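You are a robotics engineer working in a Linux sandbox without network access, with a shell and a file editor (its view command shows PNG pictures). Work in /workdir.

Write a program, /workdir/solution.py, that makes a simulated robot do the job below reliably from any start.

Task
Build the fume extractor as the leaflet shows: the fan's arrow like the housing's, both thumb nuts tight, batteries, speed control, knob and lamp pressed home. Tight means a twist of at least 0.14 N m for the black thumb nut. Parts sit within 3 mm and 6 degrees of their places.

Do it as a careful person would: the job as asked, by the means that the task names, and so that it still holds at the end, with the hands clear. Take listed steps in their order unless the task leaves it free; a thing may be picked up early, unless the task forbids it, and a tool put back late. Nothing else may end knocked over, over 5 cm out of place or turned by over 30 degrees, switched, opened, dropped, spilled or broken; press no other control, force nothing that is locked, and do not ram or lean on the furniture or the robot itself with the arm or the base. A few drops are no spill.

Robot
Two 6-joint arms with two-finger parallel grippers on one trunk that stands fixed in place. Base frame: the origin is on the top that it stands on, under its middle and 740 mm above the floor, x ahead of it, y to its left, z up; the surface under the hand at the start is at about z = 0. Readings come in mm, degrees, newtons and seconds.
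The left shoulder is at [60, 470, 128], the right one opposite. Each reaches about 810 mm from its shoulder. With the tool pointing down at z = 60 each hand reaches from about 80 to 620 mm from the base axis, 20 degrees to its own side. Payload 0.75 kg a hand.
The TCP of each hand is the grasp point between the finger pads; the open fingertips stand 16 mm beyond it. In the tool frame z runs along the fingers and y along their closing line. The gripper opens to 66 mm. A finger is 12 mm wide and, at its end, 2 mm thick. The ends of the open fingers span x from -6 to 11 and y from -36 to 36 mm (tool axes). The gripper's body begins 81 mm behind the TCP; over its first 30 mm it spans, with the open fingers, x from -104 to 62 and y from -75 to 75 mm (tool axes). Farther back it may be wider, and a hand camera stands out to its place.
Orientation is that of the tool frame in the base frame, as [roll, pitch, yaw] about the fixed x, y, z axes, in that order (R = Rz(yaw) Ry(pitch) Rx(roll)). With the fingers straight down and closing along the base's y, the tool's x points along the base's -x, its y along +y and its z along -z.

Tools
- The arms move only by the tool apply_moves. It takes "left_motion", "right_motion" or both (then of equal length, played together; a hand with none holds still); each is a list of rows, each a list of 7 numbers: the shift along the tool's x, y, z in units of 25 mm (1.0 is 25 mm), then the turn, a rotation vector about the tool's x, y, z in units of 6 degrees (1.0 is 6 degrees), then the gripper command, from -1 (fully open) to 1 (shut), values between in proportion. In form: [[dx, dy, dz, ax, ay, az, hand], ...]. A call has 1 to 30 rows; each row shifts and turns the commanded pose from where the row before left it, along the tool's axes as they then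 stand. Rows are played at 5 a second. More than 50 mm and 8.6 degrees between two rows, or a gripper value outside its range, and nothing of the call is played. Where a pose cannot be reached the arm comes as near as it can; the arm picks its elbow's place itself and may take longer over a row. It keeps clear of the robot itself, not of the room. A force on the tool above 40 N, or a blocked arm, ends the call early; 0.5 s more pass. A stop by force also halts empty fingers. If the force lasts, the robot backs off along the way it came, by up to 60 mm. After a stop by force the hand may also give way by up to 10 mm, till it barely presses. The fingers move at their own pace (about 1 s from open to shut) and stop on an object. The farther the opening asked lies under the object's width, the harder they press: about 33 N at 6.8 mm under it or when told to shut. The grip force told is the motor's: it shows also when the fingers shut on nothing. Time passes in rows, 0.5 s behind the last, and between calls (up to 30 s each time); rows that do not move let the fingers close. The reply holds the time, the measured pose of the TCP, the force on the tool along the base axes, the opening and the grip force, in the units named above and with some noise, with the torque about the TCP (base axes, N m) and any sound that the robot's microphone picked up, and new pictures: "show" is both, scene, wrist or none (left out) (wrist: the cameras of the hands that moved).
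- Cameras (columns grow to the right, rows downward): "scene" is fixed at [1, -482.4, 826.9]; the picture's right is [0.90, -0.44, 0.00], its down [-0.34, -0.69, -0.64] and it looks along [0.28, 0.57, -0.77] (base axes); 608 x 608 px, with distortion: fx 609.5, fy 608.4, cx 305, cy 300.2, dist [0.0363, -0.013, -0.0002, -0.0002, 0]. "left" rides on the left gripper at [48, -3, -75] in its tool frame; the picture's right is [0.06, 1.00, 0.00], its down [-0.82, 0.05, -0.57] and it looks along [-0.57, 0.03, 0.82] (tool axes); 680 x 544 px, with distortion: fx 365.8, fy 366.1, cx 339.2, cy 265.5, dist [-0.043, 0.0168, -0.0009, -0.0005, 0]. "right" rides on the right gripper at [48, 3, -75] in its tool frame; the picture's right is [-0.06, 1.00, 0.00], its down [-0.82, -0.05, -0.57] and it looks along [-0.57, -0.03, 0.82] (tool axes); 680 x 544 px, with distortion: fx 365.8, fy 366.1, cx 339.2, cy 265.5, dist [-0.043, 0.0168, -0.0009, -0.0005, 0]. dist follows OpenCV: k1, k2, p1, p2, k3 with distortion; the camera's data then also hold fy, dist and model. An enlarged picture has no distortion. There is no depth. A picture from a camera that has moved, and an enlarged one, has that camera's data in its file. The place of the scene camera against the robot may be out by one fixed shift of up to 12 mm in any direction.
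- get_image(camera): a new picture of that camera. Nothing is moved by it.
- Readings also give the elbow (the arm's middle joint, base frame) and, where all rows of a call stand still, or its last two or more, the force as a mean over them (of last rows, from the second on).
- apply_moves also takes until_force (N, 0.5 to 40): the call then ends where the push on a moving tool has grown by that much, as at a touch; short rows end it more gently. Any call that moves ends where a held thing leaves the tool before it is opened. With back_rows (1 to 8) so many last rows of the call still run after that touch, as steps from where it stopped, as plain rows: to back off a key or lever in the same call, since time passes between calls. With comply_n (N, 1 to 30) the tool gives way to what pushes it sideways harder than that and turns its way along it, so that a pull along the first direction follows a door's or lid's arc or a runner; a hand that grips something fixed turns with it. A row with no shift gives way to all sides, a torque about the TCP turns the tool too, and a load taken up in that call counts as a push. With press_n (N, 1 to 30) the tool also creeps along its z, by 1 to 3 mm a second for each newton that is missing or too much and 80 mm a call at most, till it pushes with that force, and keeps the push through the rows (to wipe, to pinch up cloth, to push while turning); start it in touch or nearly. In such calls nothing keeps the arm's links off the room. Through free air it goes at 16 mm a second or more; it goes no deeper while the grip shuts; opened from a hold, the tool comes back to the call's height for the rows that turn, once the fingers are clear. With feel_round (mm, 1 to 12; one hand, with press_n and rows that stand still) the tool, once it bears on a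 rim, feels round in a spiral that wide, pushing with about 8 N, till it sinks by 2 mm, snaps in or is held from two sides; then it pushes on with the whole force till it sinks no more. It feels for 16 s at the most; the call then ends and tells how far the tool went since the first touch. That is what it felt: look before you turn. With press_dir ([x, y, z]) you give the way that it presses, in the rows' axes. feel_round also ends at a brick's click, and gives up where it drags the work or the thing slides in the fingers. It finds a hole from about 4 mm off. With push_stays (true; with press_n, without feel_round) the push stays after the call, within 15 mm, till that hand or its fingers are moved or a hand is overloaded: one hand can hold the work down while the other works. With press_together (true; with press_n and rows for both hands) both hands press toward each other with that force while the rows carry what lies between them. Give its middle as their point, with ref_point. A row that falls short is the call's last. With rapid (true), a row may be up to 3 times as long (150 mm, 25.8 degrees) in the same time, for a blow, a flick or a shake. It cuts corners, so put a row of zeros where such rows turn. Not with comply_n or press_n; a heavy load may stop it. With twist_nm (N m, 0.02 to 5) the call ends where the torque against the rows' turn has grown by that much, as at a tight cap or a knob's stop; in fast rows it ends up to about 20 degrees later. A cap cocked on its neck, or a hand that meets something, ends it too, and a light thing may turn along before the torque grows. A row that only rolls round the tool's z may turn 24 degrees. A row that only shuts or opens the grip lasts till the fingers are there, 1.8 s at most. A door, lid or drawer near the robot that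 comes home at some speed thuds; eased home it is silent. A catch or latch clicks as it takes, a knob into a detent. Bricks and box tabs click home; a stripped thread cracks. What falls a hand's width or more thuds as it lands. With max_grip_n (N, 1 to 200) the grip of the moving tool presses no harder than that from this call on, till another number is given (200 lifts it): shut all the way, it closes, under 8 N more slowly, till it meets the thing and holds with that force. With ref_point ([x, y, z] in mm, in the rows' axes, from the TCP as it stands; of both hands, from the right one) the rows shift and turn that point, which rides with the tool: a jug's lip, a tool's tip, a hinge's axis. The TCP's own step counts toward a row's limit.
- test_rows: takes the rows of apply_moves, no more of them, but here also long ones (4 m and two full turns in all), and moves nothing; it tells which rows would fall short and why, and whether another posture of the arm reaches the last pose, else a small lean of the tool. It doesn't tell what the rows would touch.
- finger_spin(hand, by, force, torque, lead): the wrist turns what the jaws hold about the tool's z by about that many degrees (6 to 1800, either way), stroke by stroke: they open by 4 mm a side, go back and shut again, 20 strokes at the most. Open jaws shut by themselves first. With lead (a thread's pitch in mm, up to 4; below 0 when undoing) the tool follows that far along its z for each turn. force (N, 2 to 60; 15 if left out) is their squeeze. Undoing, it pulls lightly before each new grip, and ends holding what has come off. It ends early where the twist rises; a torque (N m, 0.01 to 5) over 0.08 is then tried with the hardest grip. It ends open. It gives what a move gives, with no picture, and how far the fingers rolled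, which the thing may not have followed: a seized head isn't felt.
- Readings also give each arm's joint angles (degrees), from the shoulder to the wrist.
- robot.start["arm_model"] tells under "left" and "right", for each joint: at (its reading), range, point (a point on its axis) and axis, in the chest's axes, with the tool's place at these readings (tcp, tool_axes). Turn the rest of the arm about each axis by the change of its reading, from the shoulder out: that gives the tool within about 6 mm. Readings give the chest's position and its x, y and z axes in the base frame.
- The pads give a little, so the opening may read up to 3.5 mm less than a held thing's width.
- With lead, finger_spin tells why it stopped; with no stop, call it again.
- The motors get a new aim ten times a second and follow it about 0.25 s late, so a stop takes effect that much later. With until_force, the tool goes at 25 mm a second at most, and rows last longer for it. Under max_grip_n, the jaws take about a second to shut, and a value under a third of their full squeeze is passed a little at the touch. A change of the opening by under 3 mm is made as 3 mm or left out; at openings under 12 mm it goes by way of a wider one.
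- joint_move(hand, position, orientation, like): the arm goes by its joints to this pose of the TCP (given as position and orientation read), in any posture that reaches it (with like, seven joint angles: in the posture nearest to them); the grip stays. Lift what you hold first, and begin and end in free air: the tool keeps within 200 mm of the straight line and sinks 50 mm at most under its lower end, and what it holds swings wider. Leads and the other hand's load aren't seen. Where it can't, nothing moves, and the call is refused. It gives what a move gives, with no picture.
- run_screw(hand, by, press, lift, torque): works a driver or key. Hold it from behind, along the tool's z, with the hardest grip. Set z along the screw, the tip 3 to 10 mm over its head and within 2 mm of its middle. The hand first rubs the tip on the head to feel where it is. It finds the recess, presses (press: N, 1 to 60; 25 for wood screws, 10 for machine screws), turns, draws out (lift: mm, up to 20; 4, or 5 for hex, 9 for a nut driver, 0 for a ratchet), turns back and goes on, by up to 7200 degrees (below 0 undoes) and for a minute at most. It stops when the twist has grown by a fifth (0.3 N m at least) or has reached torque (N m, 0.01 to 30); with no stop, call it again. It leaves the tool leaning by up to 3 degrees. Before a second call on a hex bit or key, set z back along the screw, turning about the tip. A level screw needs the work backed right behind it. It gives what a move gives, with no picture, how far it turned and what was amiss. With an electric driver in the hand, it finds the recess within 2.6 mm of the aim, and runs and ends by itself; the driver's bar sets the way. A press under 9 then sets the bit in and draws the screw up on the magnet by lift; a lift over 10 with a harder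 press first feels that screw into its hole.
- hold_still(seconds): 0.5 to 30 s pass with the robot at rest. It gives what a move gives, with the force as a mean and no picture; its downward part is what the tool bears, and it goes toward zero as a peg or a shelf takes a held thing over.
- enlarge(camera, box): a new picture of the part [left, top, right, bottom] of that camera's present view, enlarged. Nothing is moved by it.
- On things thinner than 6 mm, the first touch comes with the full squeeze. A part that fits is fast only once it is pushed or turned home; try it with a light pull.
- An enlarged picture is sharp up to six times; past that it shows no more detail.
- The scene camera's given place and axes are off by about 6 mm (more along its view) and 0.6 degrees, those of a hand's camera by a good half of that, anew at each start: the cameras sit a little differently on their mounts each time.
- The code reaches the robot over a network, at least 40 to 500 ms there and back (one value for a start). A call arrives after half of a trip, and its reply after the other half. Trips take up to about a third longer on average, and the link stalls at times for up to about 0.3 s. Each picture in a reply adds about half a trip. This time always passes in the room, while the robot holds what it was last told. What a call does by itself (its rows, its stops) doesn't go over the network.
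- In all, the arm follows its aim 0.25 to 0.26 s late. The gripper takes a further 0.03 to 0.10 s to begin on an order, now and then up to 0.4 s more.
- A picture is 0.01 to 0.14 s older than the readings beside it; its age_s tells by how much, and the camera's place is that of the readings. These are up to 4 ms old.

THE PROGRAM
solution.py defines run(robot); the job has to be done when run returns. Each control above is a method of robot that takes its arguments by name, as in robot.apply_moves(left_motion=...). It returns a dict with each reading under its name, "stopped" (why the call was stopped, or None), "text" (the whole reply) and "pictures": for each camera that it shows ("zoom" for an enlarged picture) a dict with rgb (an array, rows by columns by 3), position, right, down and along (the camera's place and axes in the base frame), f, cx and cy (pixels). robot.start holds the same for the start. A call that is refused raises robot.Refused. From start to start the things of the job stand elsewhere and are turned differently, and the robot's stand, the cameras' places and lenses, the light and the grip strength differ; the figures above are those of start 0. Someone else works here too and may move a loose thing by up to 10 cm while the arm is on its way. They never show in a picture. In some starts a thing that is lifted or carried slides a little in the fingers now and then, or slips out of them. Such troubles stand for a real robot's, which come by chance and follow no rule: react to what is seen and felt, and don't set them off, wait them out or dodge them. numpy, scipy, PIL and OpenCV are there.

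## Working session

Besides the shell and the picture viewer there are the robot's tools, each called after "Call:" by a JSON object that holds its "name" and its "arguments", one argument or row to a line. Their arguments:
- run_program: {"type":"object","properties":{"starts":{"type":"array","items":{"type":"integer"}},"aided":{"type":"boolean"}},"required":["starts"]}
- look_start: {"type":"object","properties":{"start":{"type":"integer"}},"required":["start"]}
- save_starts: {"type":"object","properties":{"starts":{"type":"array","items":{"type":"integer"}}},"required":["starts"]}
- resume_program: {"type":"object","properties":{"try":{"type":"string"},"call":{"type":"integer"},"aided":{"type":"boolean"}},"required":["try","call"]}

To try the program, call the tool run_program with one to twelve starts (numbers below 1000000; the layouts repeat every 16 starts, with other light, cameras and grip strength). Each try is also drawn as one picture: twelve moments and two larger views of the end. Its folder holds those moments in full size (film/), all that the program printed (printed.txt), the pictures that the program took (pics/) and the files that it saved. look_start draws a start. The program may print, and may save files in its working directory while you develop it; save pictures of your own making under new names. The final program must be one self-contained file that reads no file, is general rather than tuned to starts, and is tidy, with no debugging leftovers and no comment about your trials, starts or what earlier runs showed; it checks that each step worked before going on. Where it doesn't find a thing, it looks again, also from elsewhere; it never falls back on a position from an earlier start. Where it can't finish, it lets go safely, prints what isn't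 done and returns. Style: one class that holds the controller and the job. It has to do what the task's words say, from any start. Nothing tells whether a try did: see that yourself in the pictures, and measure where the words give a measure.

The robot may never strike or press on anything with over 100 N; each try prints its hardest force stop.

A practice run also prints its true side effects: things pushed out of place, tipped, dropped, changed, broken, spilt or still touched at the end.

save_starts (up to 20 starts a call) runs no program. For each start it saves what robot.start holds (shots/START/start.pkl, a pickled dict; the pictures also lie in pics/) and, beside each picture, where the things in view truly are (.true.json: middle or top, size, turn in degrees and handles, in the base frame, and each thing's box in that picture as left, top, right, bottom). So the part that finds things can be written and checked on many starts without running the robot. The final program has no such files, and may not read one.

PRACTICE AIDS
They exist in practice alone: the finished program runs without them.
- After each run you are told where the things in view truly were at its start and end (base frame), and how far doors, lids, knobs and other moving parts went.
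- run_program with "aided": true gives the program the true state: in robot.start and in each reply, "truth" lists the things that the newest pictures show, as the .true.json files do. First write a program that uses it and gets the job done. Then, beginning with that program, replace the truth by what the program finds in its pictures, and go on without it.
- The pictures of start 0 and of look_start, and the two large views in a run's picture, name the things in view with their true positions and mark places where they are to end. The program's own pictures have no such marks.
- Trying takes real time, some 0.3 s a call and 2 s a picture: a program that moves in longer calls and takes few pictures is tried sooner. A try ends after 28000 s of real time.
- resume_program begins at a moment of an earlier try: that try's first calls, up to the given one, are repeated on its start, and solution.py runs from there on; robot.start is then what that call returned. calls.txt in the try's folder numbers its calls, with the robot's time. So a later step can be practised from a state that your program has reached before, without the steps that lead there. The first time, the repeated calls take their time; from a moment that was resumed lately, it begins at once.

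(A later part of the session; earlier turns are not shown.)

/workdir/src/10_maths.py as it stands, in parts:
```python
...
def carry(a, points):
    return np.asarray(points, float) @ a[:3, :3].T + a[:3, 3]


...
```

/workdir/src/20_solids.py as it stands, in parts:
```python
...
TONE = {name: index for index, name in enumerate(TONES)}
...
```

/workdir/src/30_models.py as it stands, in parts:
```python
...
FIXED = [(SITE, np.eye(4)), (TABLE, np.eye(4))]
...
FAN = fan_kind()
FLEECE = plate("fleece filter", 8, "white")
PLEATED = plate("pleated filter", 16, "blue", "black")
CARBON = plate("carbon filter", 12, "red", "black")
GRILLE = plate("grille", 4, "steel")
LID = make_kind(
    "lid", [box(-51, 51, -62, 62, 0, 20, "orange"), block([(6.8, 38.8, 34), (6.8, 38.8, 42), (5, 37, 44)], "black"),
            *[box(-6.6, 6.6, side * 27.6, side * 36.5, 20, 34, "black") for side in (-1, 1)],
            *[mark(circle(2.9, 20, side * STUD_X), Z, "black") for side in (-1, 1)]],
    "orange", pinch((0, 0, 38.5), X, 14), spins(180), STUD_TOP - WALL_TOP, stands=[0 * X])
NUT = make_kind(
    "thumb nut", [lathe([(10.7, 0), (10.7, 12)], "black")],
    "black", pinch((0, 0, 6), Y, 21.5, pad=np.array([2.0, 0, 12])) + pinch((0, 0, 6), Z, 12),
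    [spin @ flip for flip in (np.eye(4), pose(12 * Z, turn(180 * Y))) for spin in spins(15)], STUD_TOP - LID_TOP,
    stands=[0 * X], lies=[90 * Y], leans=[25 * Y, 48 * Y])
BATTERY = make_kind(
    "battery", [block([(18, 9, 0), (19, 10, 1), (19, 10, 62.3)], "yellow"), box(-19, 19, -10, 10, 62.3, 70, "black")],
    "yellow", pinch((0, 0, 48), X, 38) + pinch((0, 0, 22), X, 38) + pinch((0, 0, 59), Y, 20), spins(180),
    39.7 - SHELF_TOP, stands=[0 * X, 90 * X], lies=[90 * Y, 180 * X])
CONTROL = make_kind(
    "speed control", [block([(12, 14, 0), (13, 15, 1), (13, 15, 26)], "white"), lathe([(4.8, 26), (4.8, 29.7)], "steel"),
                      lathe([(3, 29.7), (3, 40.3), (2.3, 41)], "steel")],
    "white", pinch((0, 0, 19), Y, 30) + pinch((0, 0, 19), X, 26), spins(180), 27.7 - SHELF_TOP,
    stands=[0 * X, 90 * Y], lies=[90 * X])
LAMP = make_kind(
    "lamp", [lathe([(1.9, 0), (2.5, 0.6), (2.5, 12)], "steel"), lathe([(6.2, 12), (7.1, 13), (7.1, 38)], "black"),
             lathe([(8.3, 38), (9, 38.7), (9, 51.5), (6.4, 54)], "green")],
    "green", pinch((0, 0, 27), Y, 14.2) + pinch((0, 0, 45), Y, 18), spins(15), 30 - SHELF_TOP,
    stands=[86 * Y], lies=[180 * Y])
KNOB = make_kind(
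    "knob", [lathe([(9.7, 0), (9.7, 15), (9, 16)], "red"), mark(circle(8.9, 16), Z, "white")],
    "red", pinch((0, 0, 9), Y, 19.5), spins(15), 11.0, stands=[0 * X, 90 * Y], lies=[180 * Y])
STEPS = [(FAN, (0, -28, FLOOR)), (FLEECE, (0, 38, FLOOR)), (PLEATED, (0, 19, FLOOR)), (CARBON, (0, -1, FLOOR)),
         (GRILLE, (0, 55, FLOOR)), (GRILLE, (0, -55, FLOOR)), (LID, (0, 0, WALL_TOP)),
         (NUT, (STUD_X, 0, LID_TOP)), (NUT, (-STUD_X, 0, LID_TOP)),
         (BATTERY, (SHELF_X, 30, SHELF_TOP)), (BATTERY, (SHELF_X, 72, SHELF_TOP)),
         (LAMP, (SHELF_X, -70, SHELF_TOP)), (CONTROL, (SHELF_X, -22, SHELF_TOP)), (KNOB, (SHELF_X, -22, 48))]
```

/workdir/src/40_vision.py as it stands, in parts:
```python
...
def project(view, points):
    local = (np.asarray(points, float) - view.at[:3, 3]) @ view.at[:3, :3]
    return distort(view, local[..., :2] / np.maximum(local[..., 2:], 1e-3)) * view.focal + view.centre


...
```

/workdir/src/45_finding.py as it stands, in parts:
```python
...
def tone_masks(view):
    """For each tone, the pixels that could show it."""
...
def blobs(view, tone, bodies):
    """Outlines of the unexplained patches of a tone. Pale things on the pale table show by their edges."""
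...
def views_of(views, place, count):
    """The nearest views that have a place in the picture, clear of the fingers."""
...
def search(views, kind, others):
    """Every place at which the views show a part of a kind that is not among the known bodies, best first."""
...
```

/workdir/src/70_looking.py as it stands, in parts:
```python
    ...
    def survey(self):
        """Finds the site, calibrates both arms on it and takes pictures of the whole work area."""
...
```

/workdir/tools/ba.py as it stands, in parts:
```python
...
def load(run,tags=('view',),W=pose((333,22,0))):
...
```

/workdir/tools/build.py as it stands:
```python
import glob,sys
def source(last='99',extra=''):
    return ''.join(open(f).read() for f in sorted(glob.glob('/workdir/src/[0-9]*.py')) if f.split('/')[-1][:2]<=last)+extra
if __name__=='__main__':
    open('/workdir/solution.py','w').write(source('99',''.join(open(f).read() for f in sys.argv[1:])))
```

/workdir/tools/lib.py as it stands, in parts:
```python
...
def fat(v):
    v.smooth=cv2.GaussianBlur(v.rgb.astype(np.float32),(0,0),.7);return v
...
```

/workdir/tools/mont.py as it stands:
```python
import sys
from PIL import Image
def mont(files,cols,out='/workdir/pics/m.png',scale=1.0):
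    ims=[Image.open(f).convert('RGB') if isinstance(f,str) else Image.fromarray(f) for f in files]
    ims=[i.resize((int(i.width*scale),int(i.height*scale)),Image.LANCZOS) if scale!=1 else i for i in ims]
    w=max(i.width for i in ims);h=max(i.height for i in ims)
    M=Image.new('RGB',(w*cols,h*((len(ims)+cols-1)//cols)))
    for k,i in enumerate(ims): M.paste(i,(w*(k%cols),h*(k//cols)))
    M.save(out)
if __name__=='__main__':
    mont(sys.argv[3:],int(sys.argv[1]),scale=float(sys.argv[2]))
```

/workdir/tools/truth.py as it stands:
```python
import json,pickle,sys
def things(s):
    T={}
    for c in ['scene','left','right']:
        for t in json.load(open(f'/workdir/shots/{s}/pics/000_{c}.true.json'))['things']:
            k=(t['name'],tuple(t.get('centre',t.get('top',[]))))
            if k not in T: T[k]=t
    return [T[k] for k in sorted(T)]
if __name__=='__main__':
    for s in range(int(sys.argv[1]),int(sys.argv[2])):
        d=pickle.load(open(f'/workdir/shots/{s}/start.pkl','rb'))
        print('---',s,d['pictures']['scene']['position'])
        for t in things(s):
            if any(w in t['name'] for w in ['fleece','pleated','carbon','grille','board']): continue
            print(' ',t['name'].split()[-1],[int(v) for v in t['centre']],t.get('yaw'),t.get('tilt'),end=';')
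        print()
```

View /workdir/start0/pics/000_scene.png

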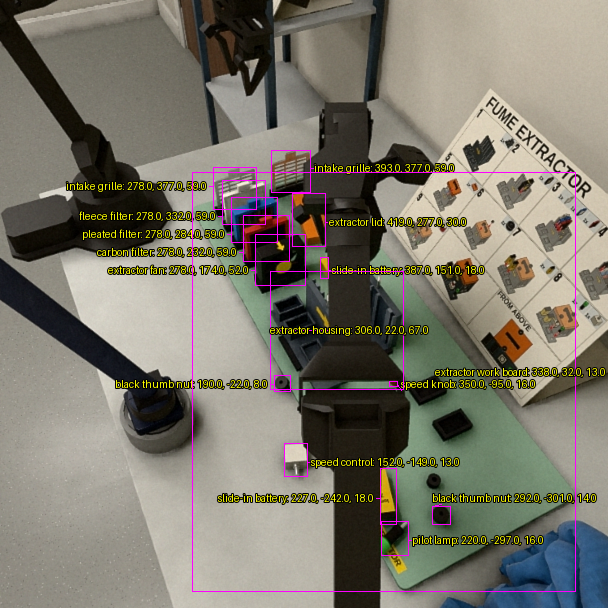

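```bash
cd /workdir; ls runs/011_start1 runs/011_start1/film runs/011_start2; cat runs/011_start1/printed.txt | tail -30; tail -8 runs/011_start1/calls.txt; cat shots/1/pics/000_scene.true.json | head -c 1500
```

```text
runs/011_start1:
calls.txt
film
film.png
looks.txt
pics
printed.txt
solution.py
survey.pkl

runs/011_start1/film:
00_0s.png
01_7s.png
02_12s.png
03_12s.png
04_19s.png
05_25s.png
06_30s.png
07_42s.png
08_50s.png
09_50s.png
10_58s.png
11_59s.png

runs/011_start2:
calls.txt
film
film.png
looks.txt
pics
printed.txt
solution.py
survey.pkl
   STOP 23 apply_moves stopped in row 14 (right hand): the arm was blocked (upper arm on something outside); the commanded pose is now the measured one
real 79 views 3 worst score 0.52
Traceback (most recent call last):
  File "solution.py", line 1321, in run
    try: b.survey()
         ~~~~~~~~^^
  File "solution.py", line 1294, in survey
    self.views += self.scan(arm, places, need, 7)
                  ~~~~~~~~~^^^^^^^^^^^^^^^^^^^^^^
  File "solution.py", line 1268, in scan
    self.travel(self.use(arm), options[(gains / (6 + self.effort(arm, options))).argmax()])
    ~~~~~~~~~~~^^^^^^^^^^^^^^^^^^^^^^^^^^^^^^^^^^^^^^^^^^^^^^^^^^^^^^^^^^^^^^^^^^^^^^^^^^^^
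  File "solution.py", line 1177, in travel
    raise Trouble("the arm was stopped on its way")
<run_path>.Trouble: the arm was stopped on its way
16 42.4 s apply_moves
17 45.4 s apply_moves
18 46.5 s apply_moves
19 49.6 s apply_moves
20 50.7 s apply_moves
21 53.4 s apply_moves
22 54.5 s apply_moves
23 58.4 s apply_moves
{"time_s": 0.0, "things": [{"name": "intake grille", "centre": [278.0, 377.0, 59.0], "size": [4.0, 80.0, 94.0], "yaw": -90.0, "tilt": 0, "foot_top_z": [12.0, 106.0], "box": [111, 475, 125, 483]}, {"name": "fleece filter", "centre": [278.0, 332.0, 59.0], "size": [8.0, 80.0, 94.0], "yaw": -90.0, "tilt": 0, "foot_top_z": [12.0, 106.0], "box": [99, 405, 162, 470]}, {"name": "pleated filter", "centre": [278.0, 284.0, 59.0], "size": [16.0, 80.0, 94.0], "yaw": -90.0, "tilt": 0, "foot_top_z": [12.0, 106.0], "box": [125, 375, 191, 444]}, {"name": "carbon filter", "centre": [278.0, 232.0, 59.0], "size": [12.0, 80.0, 94.0], "yaw": -90.0, "tilt": 0, "foot_top_z": [12.0, 106.0], "box": [157, 347, 217, 413]}, {"name": "extractor fan", "centre": [153.0, 283.0, 40.0], "size": [25.0, 80.0, 80.0], "yaw": -124.0, "tilt": 0, "foot_top_z": [0.0, 80.0], "box": [216, 426, 259, 518]}, {"name": "intake grille", "centre": [393.0, 377.0, 59.0], "size": [4.0, 80.0, 94.0], "yaw": -90.0, "tilt": 0, "foot_top_z": [12.0, 106.0]}, {"name": "extractor lid", "centre": [403.0, 257.0, 30.0], "size": [124.0, 102.0, 44.0], "yaw": -90.0, "tilt": 0, "foot_top_z": [8.0, 52.0], "box": [58, 307, 171, 411]}, {"name": "black thumb nut", "centre": [410.0, -237.0, 14.0], "size": [22.0, 21.0, 12.0], "yaw": 123.0, "tilt": 0, "foot_top_z": [8.0, 20.0], "box": [315, 155, 328, 167]}, {"name": "slide-in battery", "centre": [476.0, -58.0, 20.0], "size": [20.0, 38.0, 70.0], "yaw": 153.0, "tilt": 92, "foot_top_z":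 [8.0, 32.0], "box
```

```bash
cd /workdir; python3 tools/mont.py 2 1.0 runs/011_start1/film/00_0s.png runs/011_start1/film/11_59s.png; python3 - <<'E'
exec(open('/workdir/tools/lib.py').read())
import glob
for f in sorted(glob.glob('runs/0[01]*/survey.pkl')):
    v,a,log=pickle.load(open(f,'rb'))
    for side in ('right','left'):
        e=np.array([r[side+'_elbow'] for n,k,r in log])
        print(f[5:-11],side,e.min(0),e.max(0),end=' | ')
    print()
E
```

```text
008_start0 right [ 174.  -239.1  288.8] [ 175.1 -236.8  293.3] | 008_start0 left [-78.1 470.  401.2] [ 39.  478.  432.9] | 
009_start0 right [ -86.  -512.   288.8] [ 233.  -236.8  432.1] | 009_start0 left [-76.9 299.9 357.9] [204.  503.  434.1] | 
011_start1 right [   5.1 -557.1  314.9] [ 239.  -245.   432.1] | 011_start1 left [-78.9 462.  400. ] [ 78.8 469.9 432.8] | 
011_start10 right [ -80.1 -526.   320.9] [ 212.  -243.   431.1] | 011_start10 left [-77.8 318.  366. ] [199.9 502.9 434. ] | 
011_start11 right [ -89.  -515.9  319.2] [ 254.9 -253.   431. ] | 011_start11 left [-79.  319.2 352. ] [211.3 498.2 433.1] | 
011_start12 right [ -83.9 -516.1  325. ] [ 231.1 -250.9  434.2] | 011_start12 left [-79.2 291.1 350.8] [198.  501.9 433. ] | 
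011_start14 right [ -82. -515.  288.] [ 248.9 -251.   434. ] | 011_start14 left [-79.  266.9 340.9] [231.  515.9 434.1] | 
011_start15 right [ -86.  -533.2  356. ] [ 216.  -287.9  432.1] | 011_start15 left [-78.  306.  368.8] [221.1 484.1 433.1] | 
011_start2 right [ -85.1 -511.1  323.9] [ 231. -250.  434.] | 011_start2 left [-79.1 284.  349. ] [199.9 499.  433.8] | 
011_start4 right [ -85.2 -560.   306.9] [ 232.9 -225.9  433.1] | 011_start4 left [-77.9 256.9 339.8] [212.9 505.9 433. ] | 
011_start5 right [ -82.  -508.9  318. ] [ 154.9 -244.9  432.2] | 011_start5 left [-77.9 305.8 363.9] [200.9 503.  434. ] | 
011_start6 right [ -82.  -490.9  320.1] [ 235.2 -244.8  434. ] | 011_start6 left [-78.1 280.1 353.1] [195.  507.  434.1] | 
011_start8 right [ -84.1 -513.1  320. ] [ 222.  -246.   433.2] | 011_start8 left [-79.  306.  360.1] [201.2 503.9 433.1] | 
011_start9 right [ -81.  -529.1  329.2] [ 220.9 -266.2  431. ] | 011_start9 left [-78.  268.1 352.1] [191.1 481.2 434.2] | 
```

View /workdir/pics/m.png

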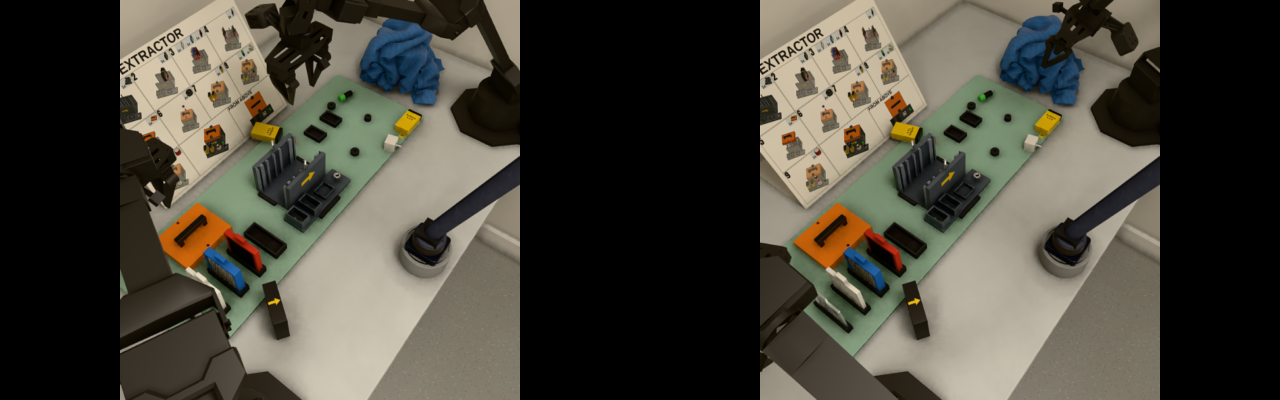

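```bash
cd /workdir; cat > tools/findtest.py <<'E'
exec(open('/workdir/tools/lib.py').read())
from truth import things
NAMES={'extractor fan':FAN,'fleece filter':FLEECE,'pleated filter':PLEATED,'carbon filter':CARBON,'intake grille':GRILLE,'extractor lid':LID,'black thumb nut':NUT,'slide-in battery':BATTERY,'speed control':CONTROL,'pilot lamp':LAMP,'speed knob':KNOB}
def load(s):
    f=sorted(glob.glob(f'/workdir/runs/0*_start{s}/survey.pkl'))[-1]
    views,arms,log=pickle.load(open(f,'rb'))
    return [fat(v) for v in views],arms
def truth(s):
    T=things(s);h=[t for t in T if 'housing' in t['name']][0]
    o=np.array(h['centre'])*[1,1,0]+[27,0,0]
    return [(NAMES[t['name']],np.array(t['centre'])-o,t) for t in T if t['name'] in NAMES]
if __name__=='__main__':
  for s in map(int,sys.argv[1:]):
    views,arms=load(s);T=truth(s);print('== start',s,len(views))
    others=list(FIXED)
    for kind in (LID,PLEATED,CARBON,FLEECE,GRILLE,BATTERY,LAMP,KNOB,CONTROL,FAN,NUT):
        t0=time.time();n=sum(k is kind for k,_ in STEPS)
        found=search(views,kind,others)
        print(f'{kind.name:15s} {time.time()-t0:4.1f}s',end=' ')
        for r in found[:n+2]:
            m=carry(r.pose,kind.middle);d=min([(np.linalg.norm(m-c),) for k,c,t in T if k is kind]+[(999,)])[0]
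            print(f'[q{r.quality:.2f} s{r.score:.2f} d{d:.1f}]',end='' if d<4 else str(m.round().astype(int)))
        print()
        others+=[(kind.form,r.pose) for r in found[:n] if r.quality>.4]
E
time python3 tools/findtest.py 0
```

```text
== start 0 16
lid              1.8s [q0.65 s0.78 d0.2]
pleated filter   1.0s 
carbon filter    0.4s 
fleece filter    6.4s [q0.19 s0.23 d568.4][ 171 -212   47][q0.13 s0.13 d317.0][-146    6   47][q0.08 s0.12 d133.1][ 52 389  55]
grille           4.7s [q0.23 s0.28 d580.1][ 171 -214   47][q0.10 s0.15 d34.8][ 52 389  55][q0.07 s0.07 d108.3][ 66 447   2]
battery          2.2s [q0.77 s0.83 d0.2][q0.75 s0.83 d0.4]
lamp             0.5s 
knob             2.6s [q0.03 s0.38 d325.3][  0 208  18][q0.02 s0.25 d350.4][-120  206   18][q0.00 s0.09 d399.5][-123  257   18]
speed control    5.4s [q0.37 s0.37 d3.1][q0.16 s0.21 d30.5][-152 -162   15][q0.07 s0.10 d632.7][149 369  20]
fan              3.4s [q0.05 s0.15 d48.3][-74 183  21]
thumb nut       16.8s [q0.73 s0.76 d0.6][q0.58 s0.66 d1.7][q0.43 s0.52 d70.4][-110 -312   21][q0.36 s0.45 d63.9][-104 -312   19]
real	0m46.827s
user	1m30.261s
sys	0m0.602s
```

```bash
cd /workdir; python3 - <<'E'
exec(open('/workdir/tools/findtest.py').read().split("if __name__")[0])
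views,arms=load(0)
mont([v.rgb for v in views],4,scale=.55)
E
```

```text
(no output)
```

View /workdir/pics/m.png

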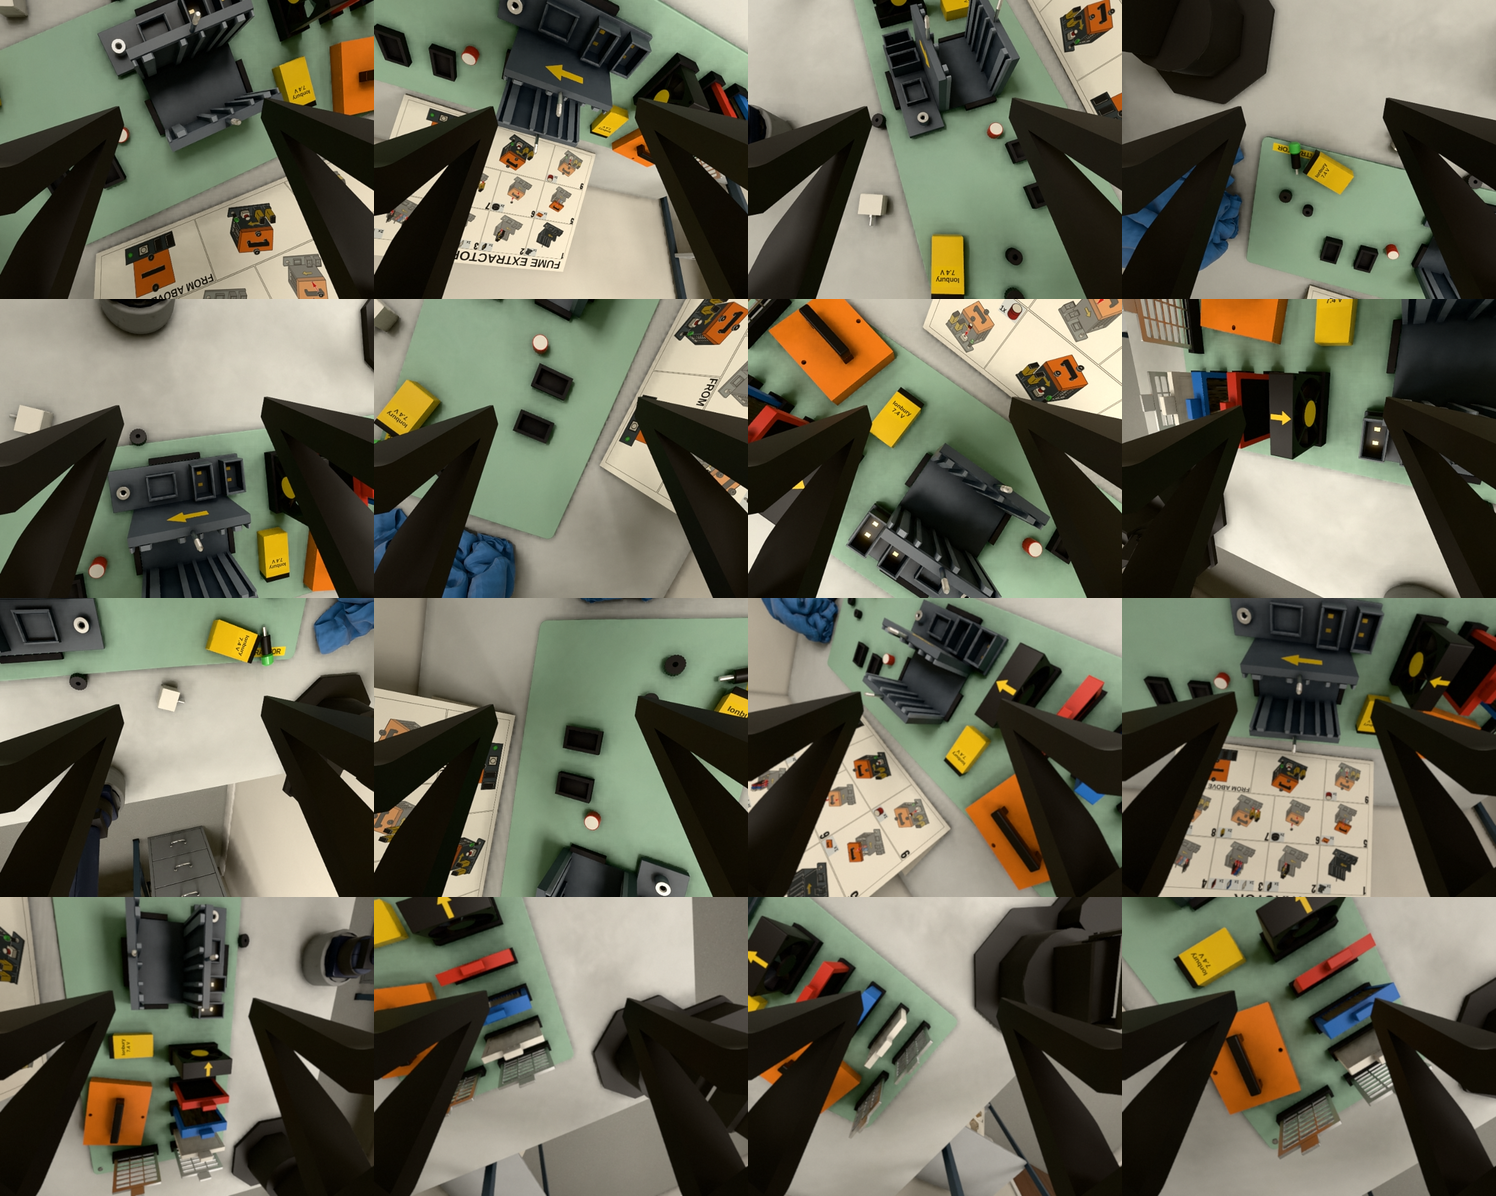

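```bash
cd /workdir; cat > /tmp/d1.py <<'E'
exec(open('/workdir/tools/findtest.py').read().split("if __name__")[0])
views,arms=load(0);T=truth(0)
tiles=[]
for kind in (LAMP,KNOB,CONTROL,NUT):
    c=[c for k,c,t in T if k is kind][0]
    for v in views_of(views,c,4):
        im=v.rgb.copy()
        ms=tone_masks(v)
        u,w=project(v,c).round().astype(int)
        pad=lambda a:np.pad(a,((60,60),(60,60))+((0,0),)*(a.ndim-2))[w:w+120,u:u+120]
        bl=blobs(v,kind.tone,FIXED)
        for o in bl: cv2.polylines(im,[o.astype(np.int32)],True,(255,0,255))
        m=(ms[TONE[kind.tone]]*255).astype(np.uint8)
        tiles+=[pad(im),np.dstack([pad(m)]*3)]
    while len(tiles)%8: tiles.append(np.zeros((120,120,3),np.uint8))
mont(tiles,8,scale=1.5)
E
python3 /tmp/d1.py
```

```text
(no output)
```

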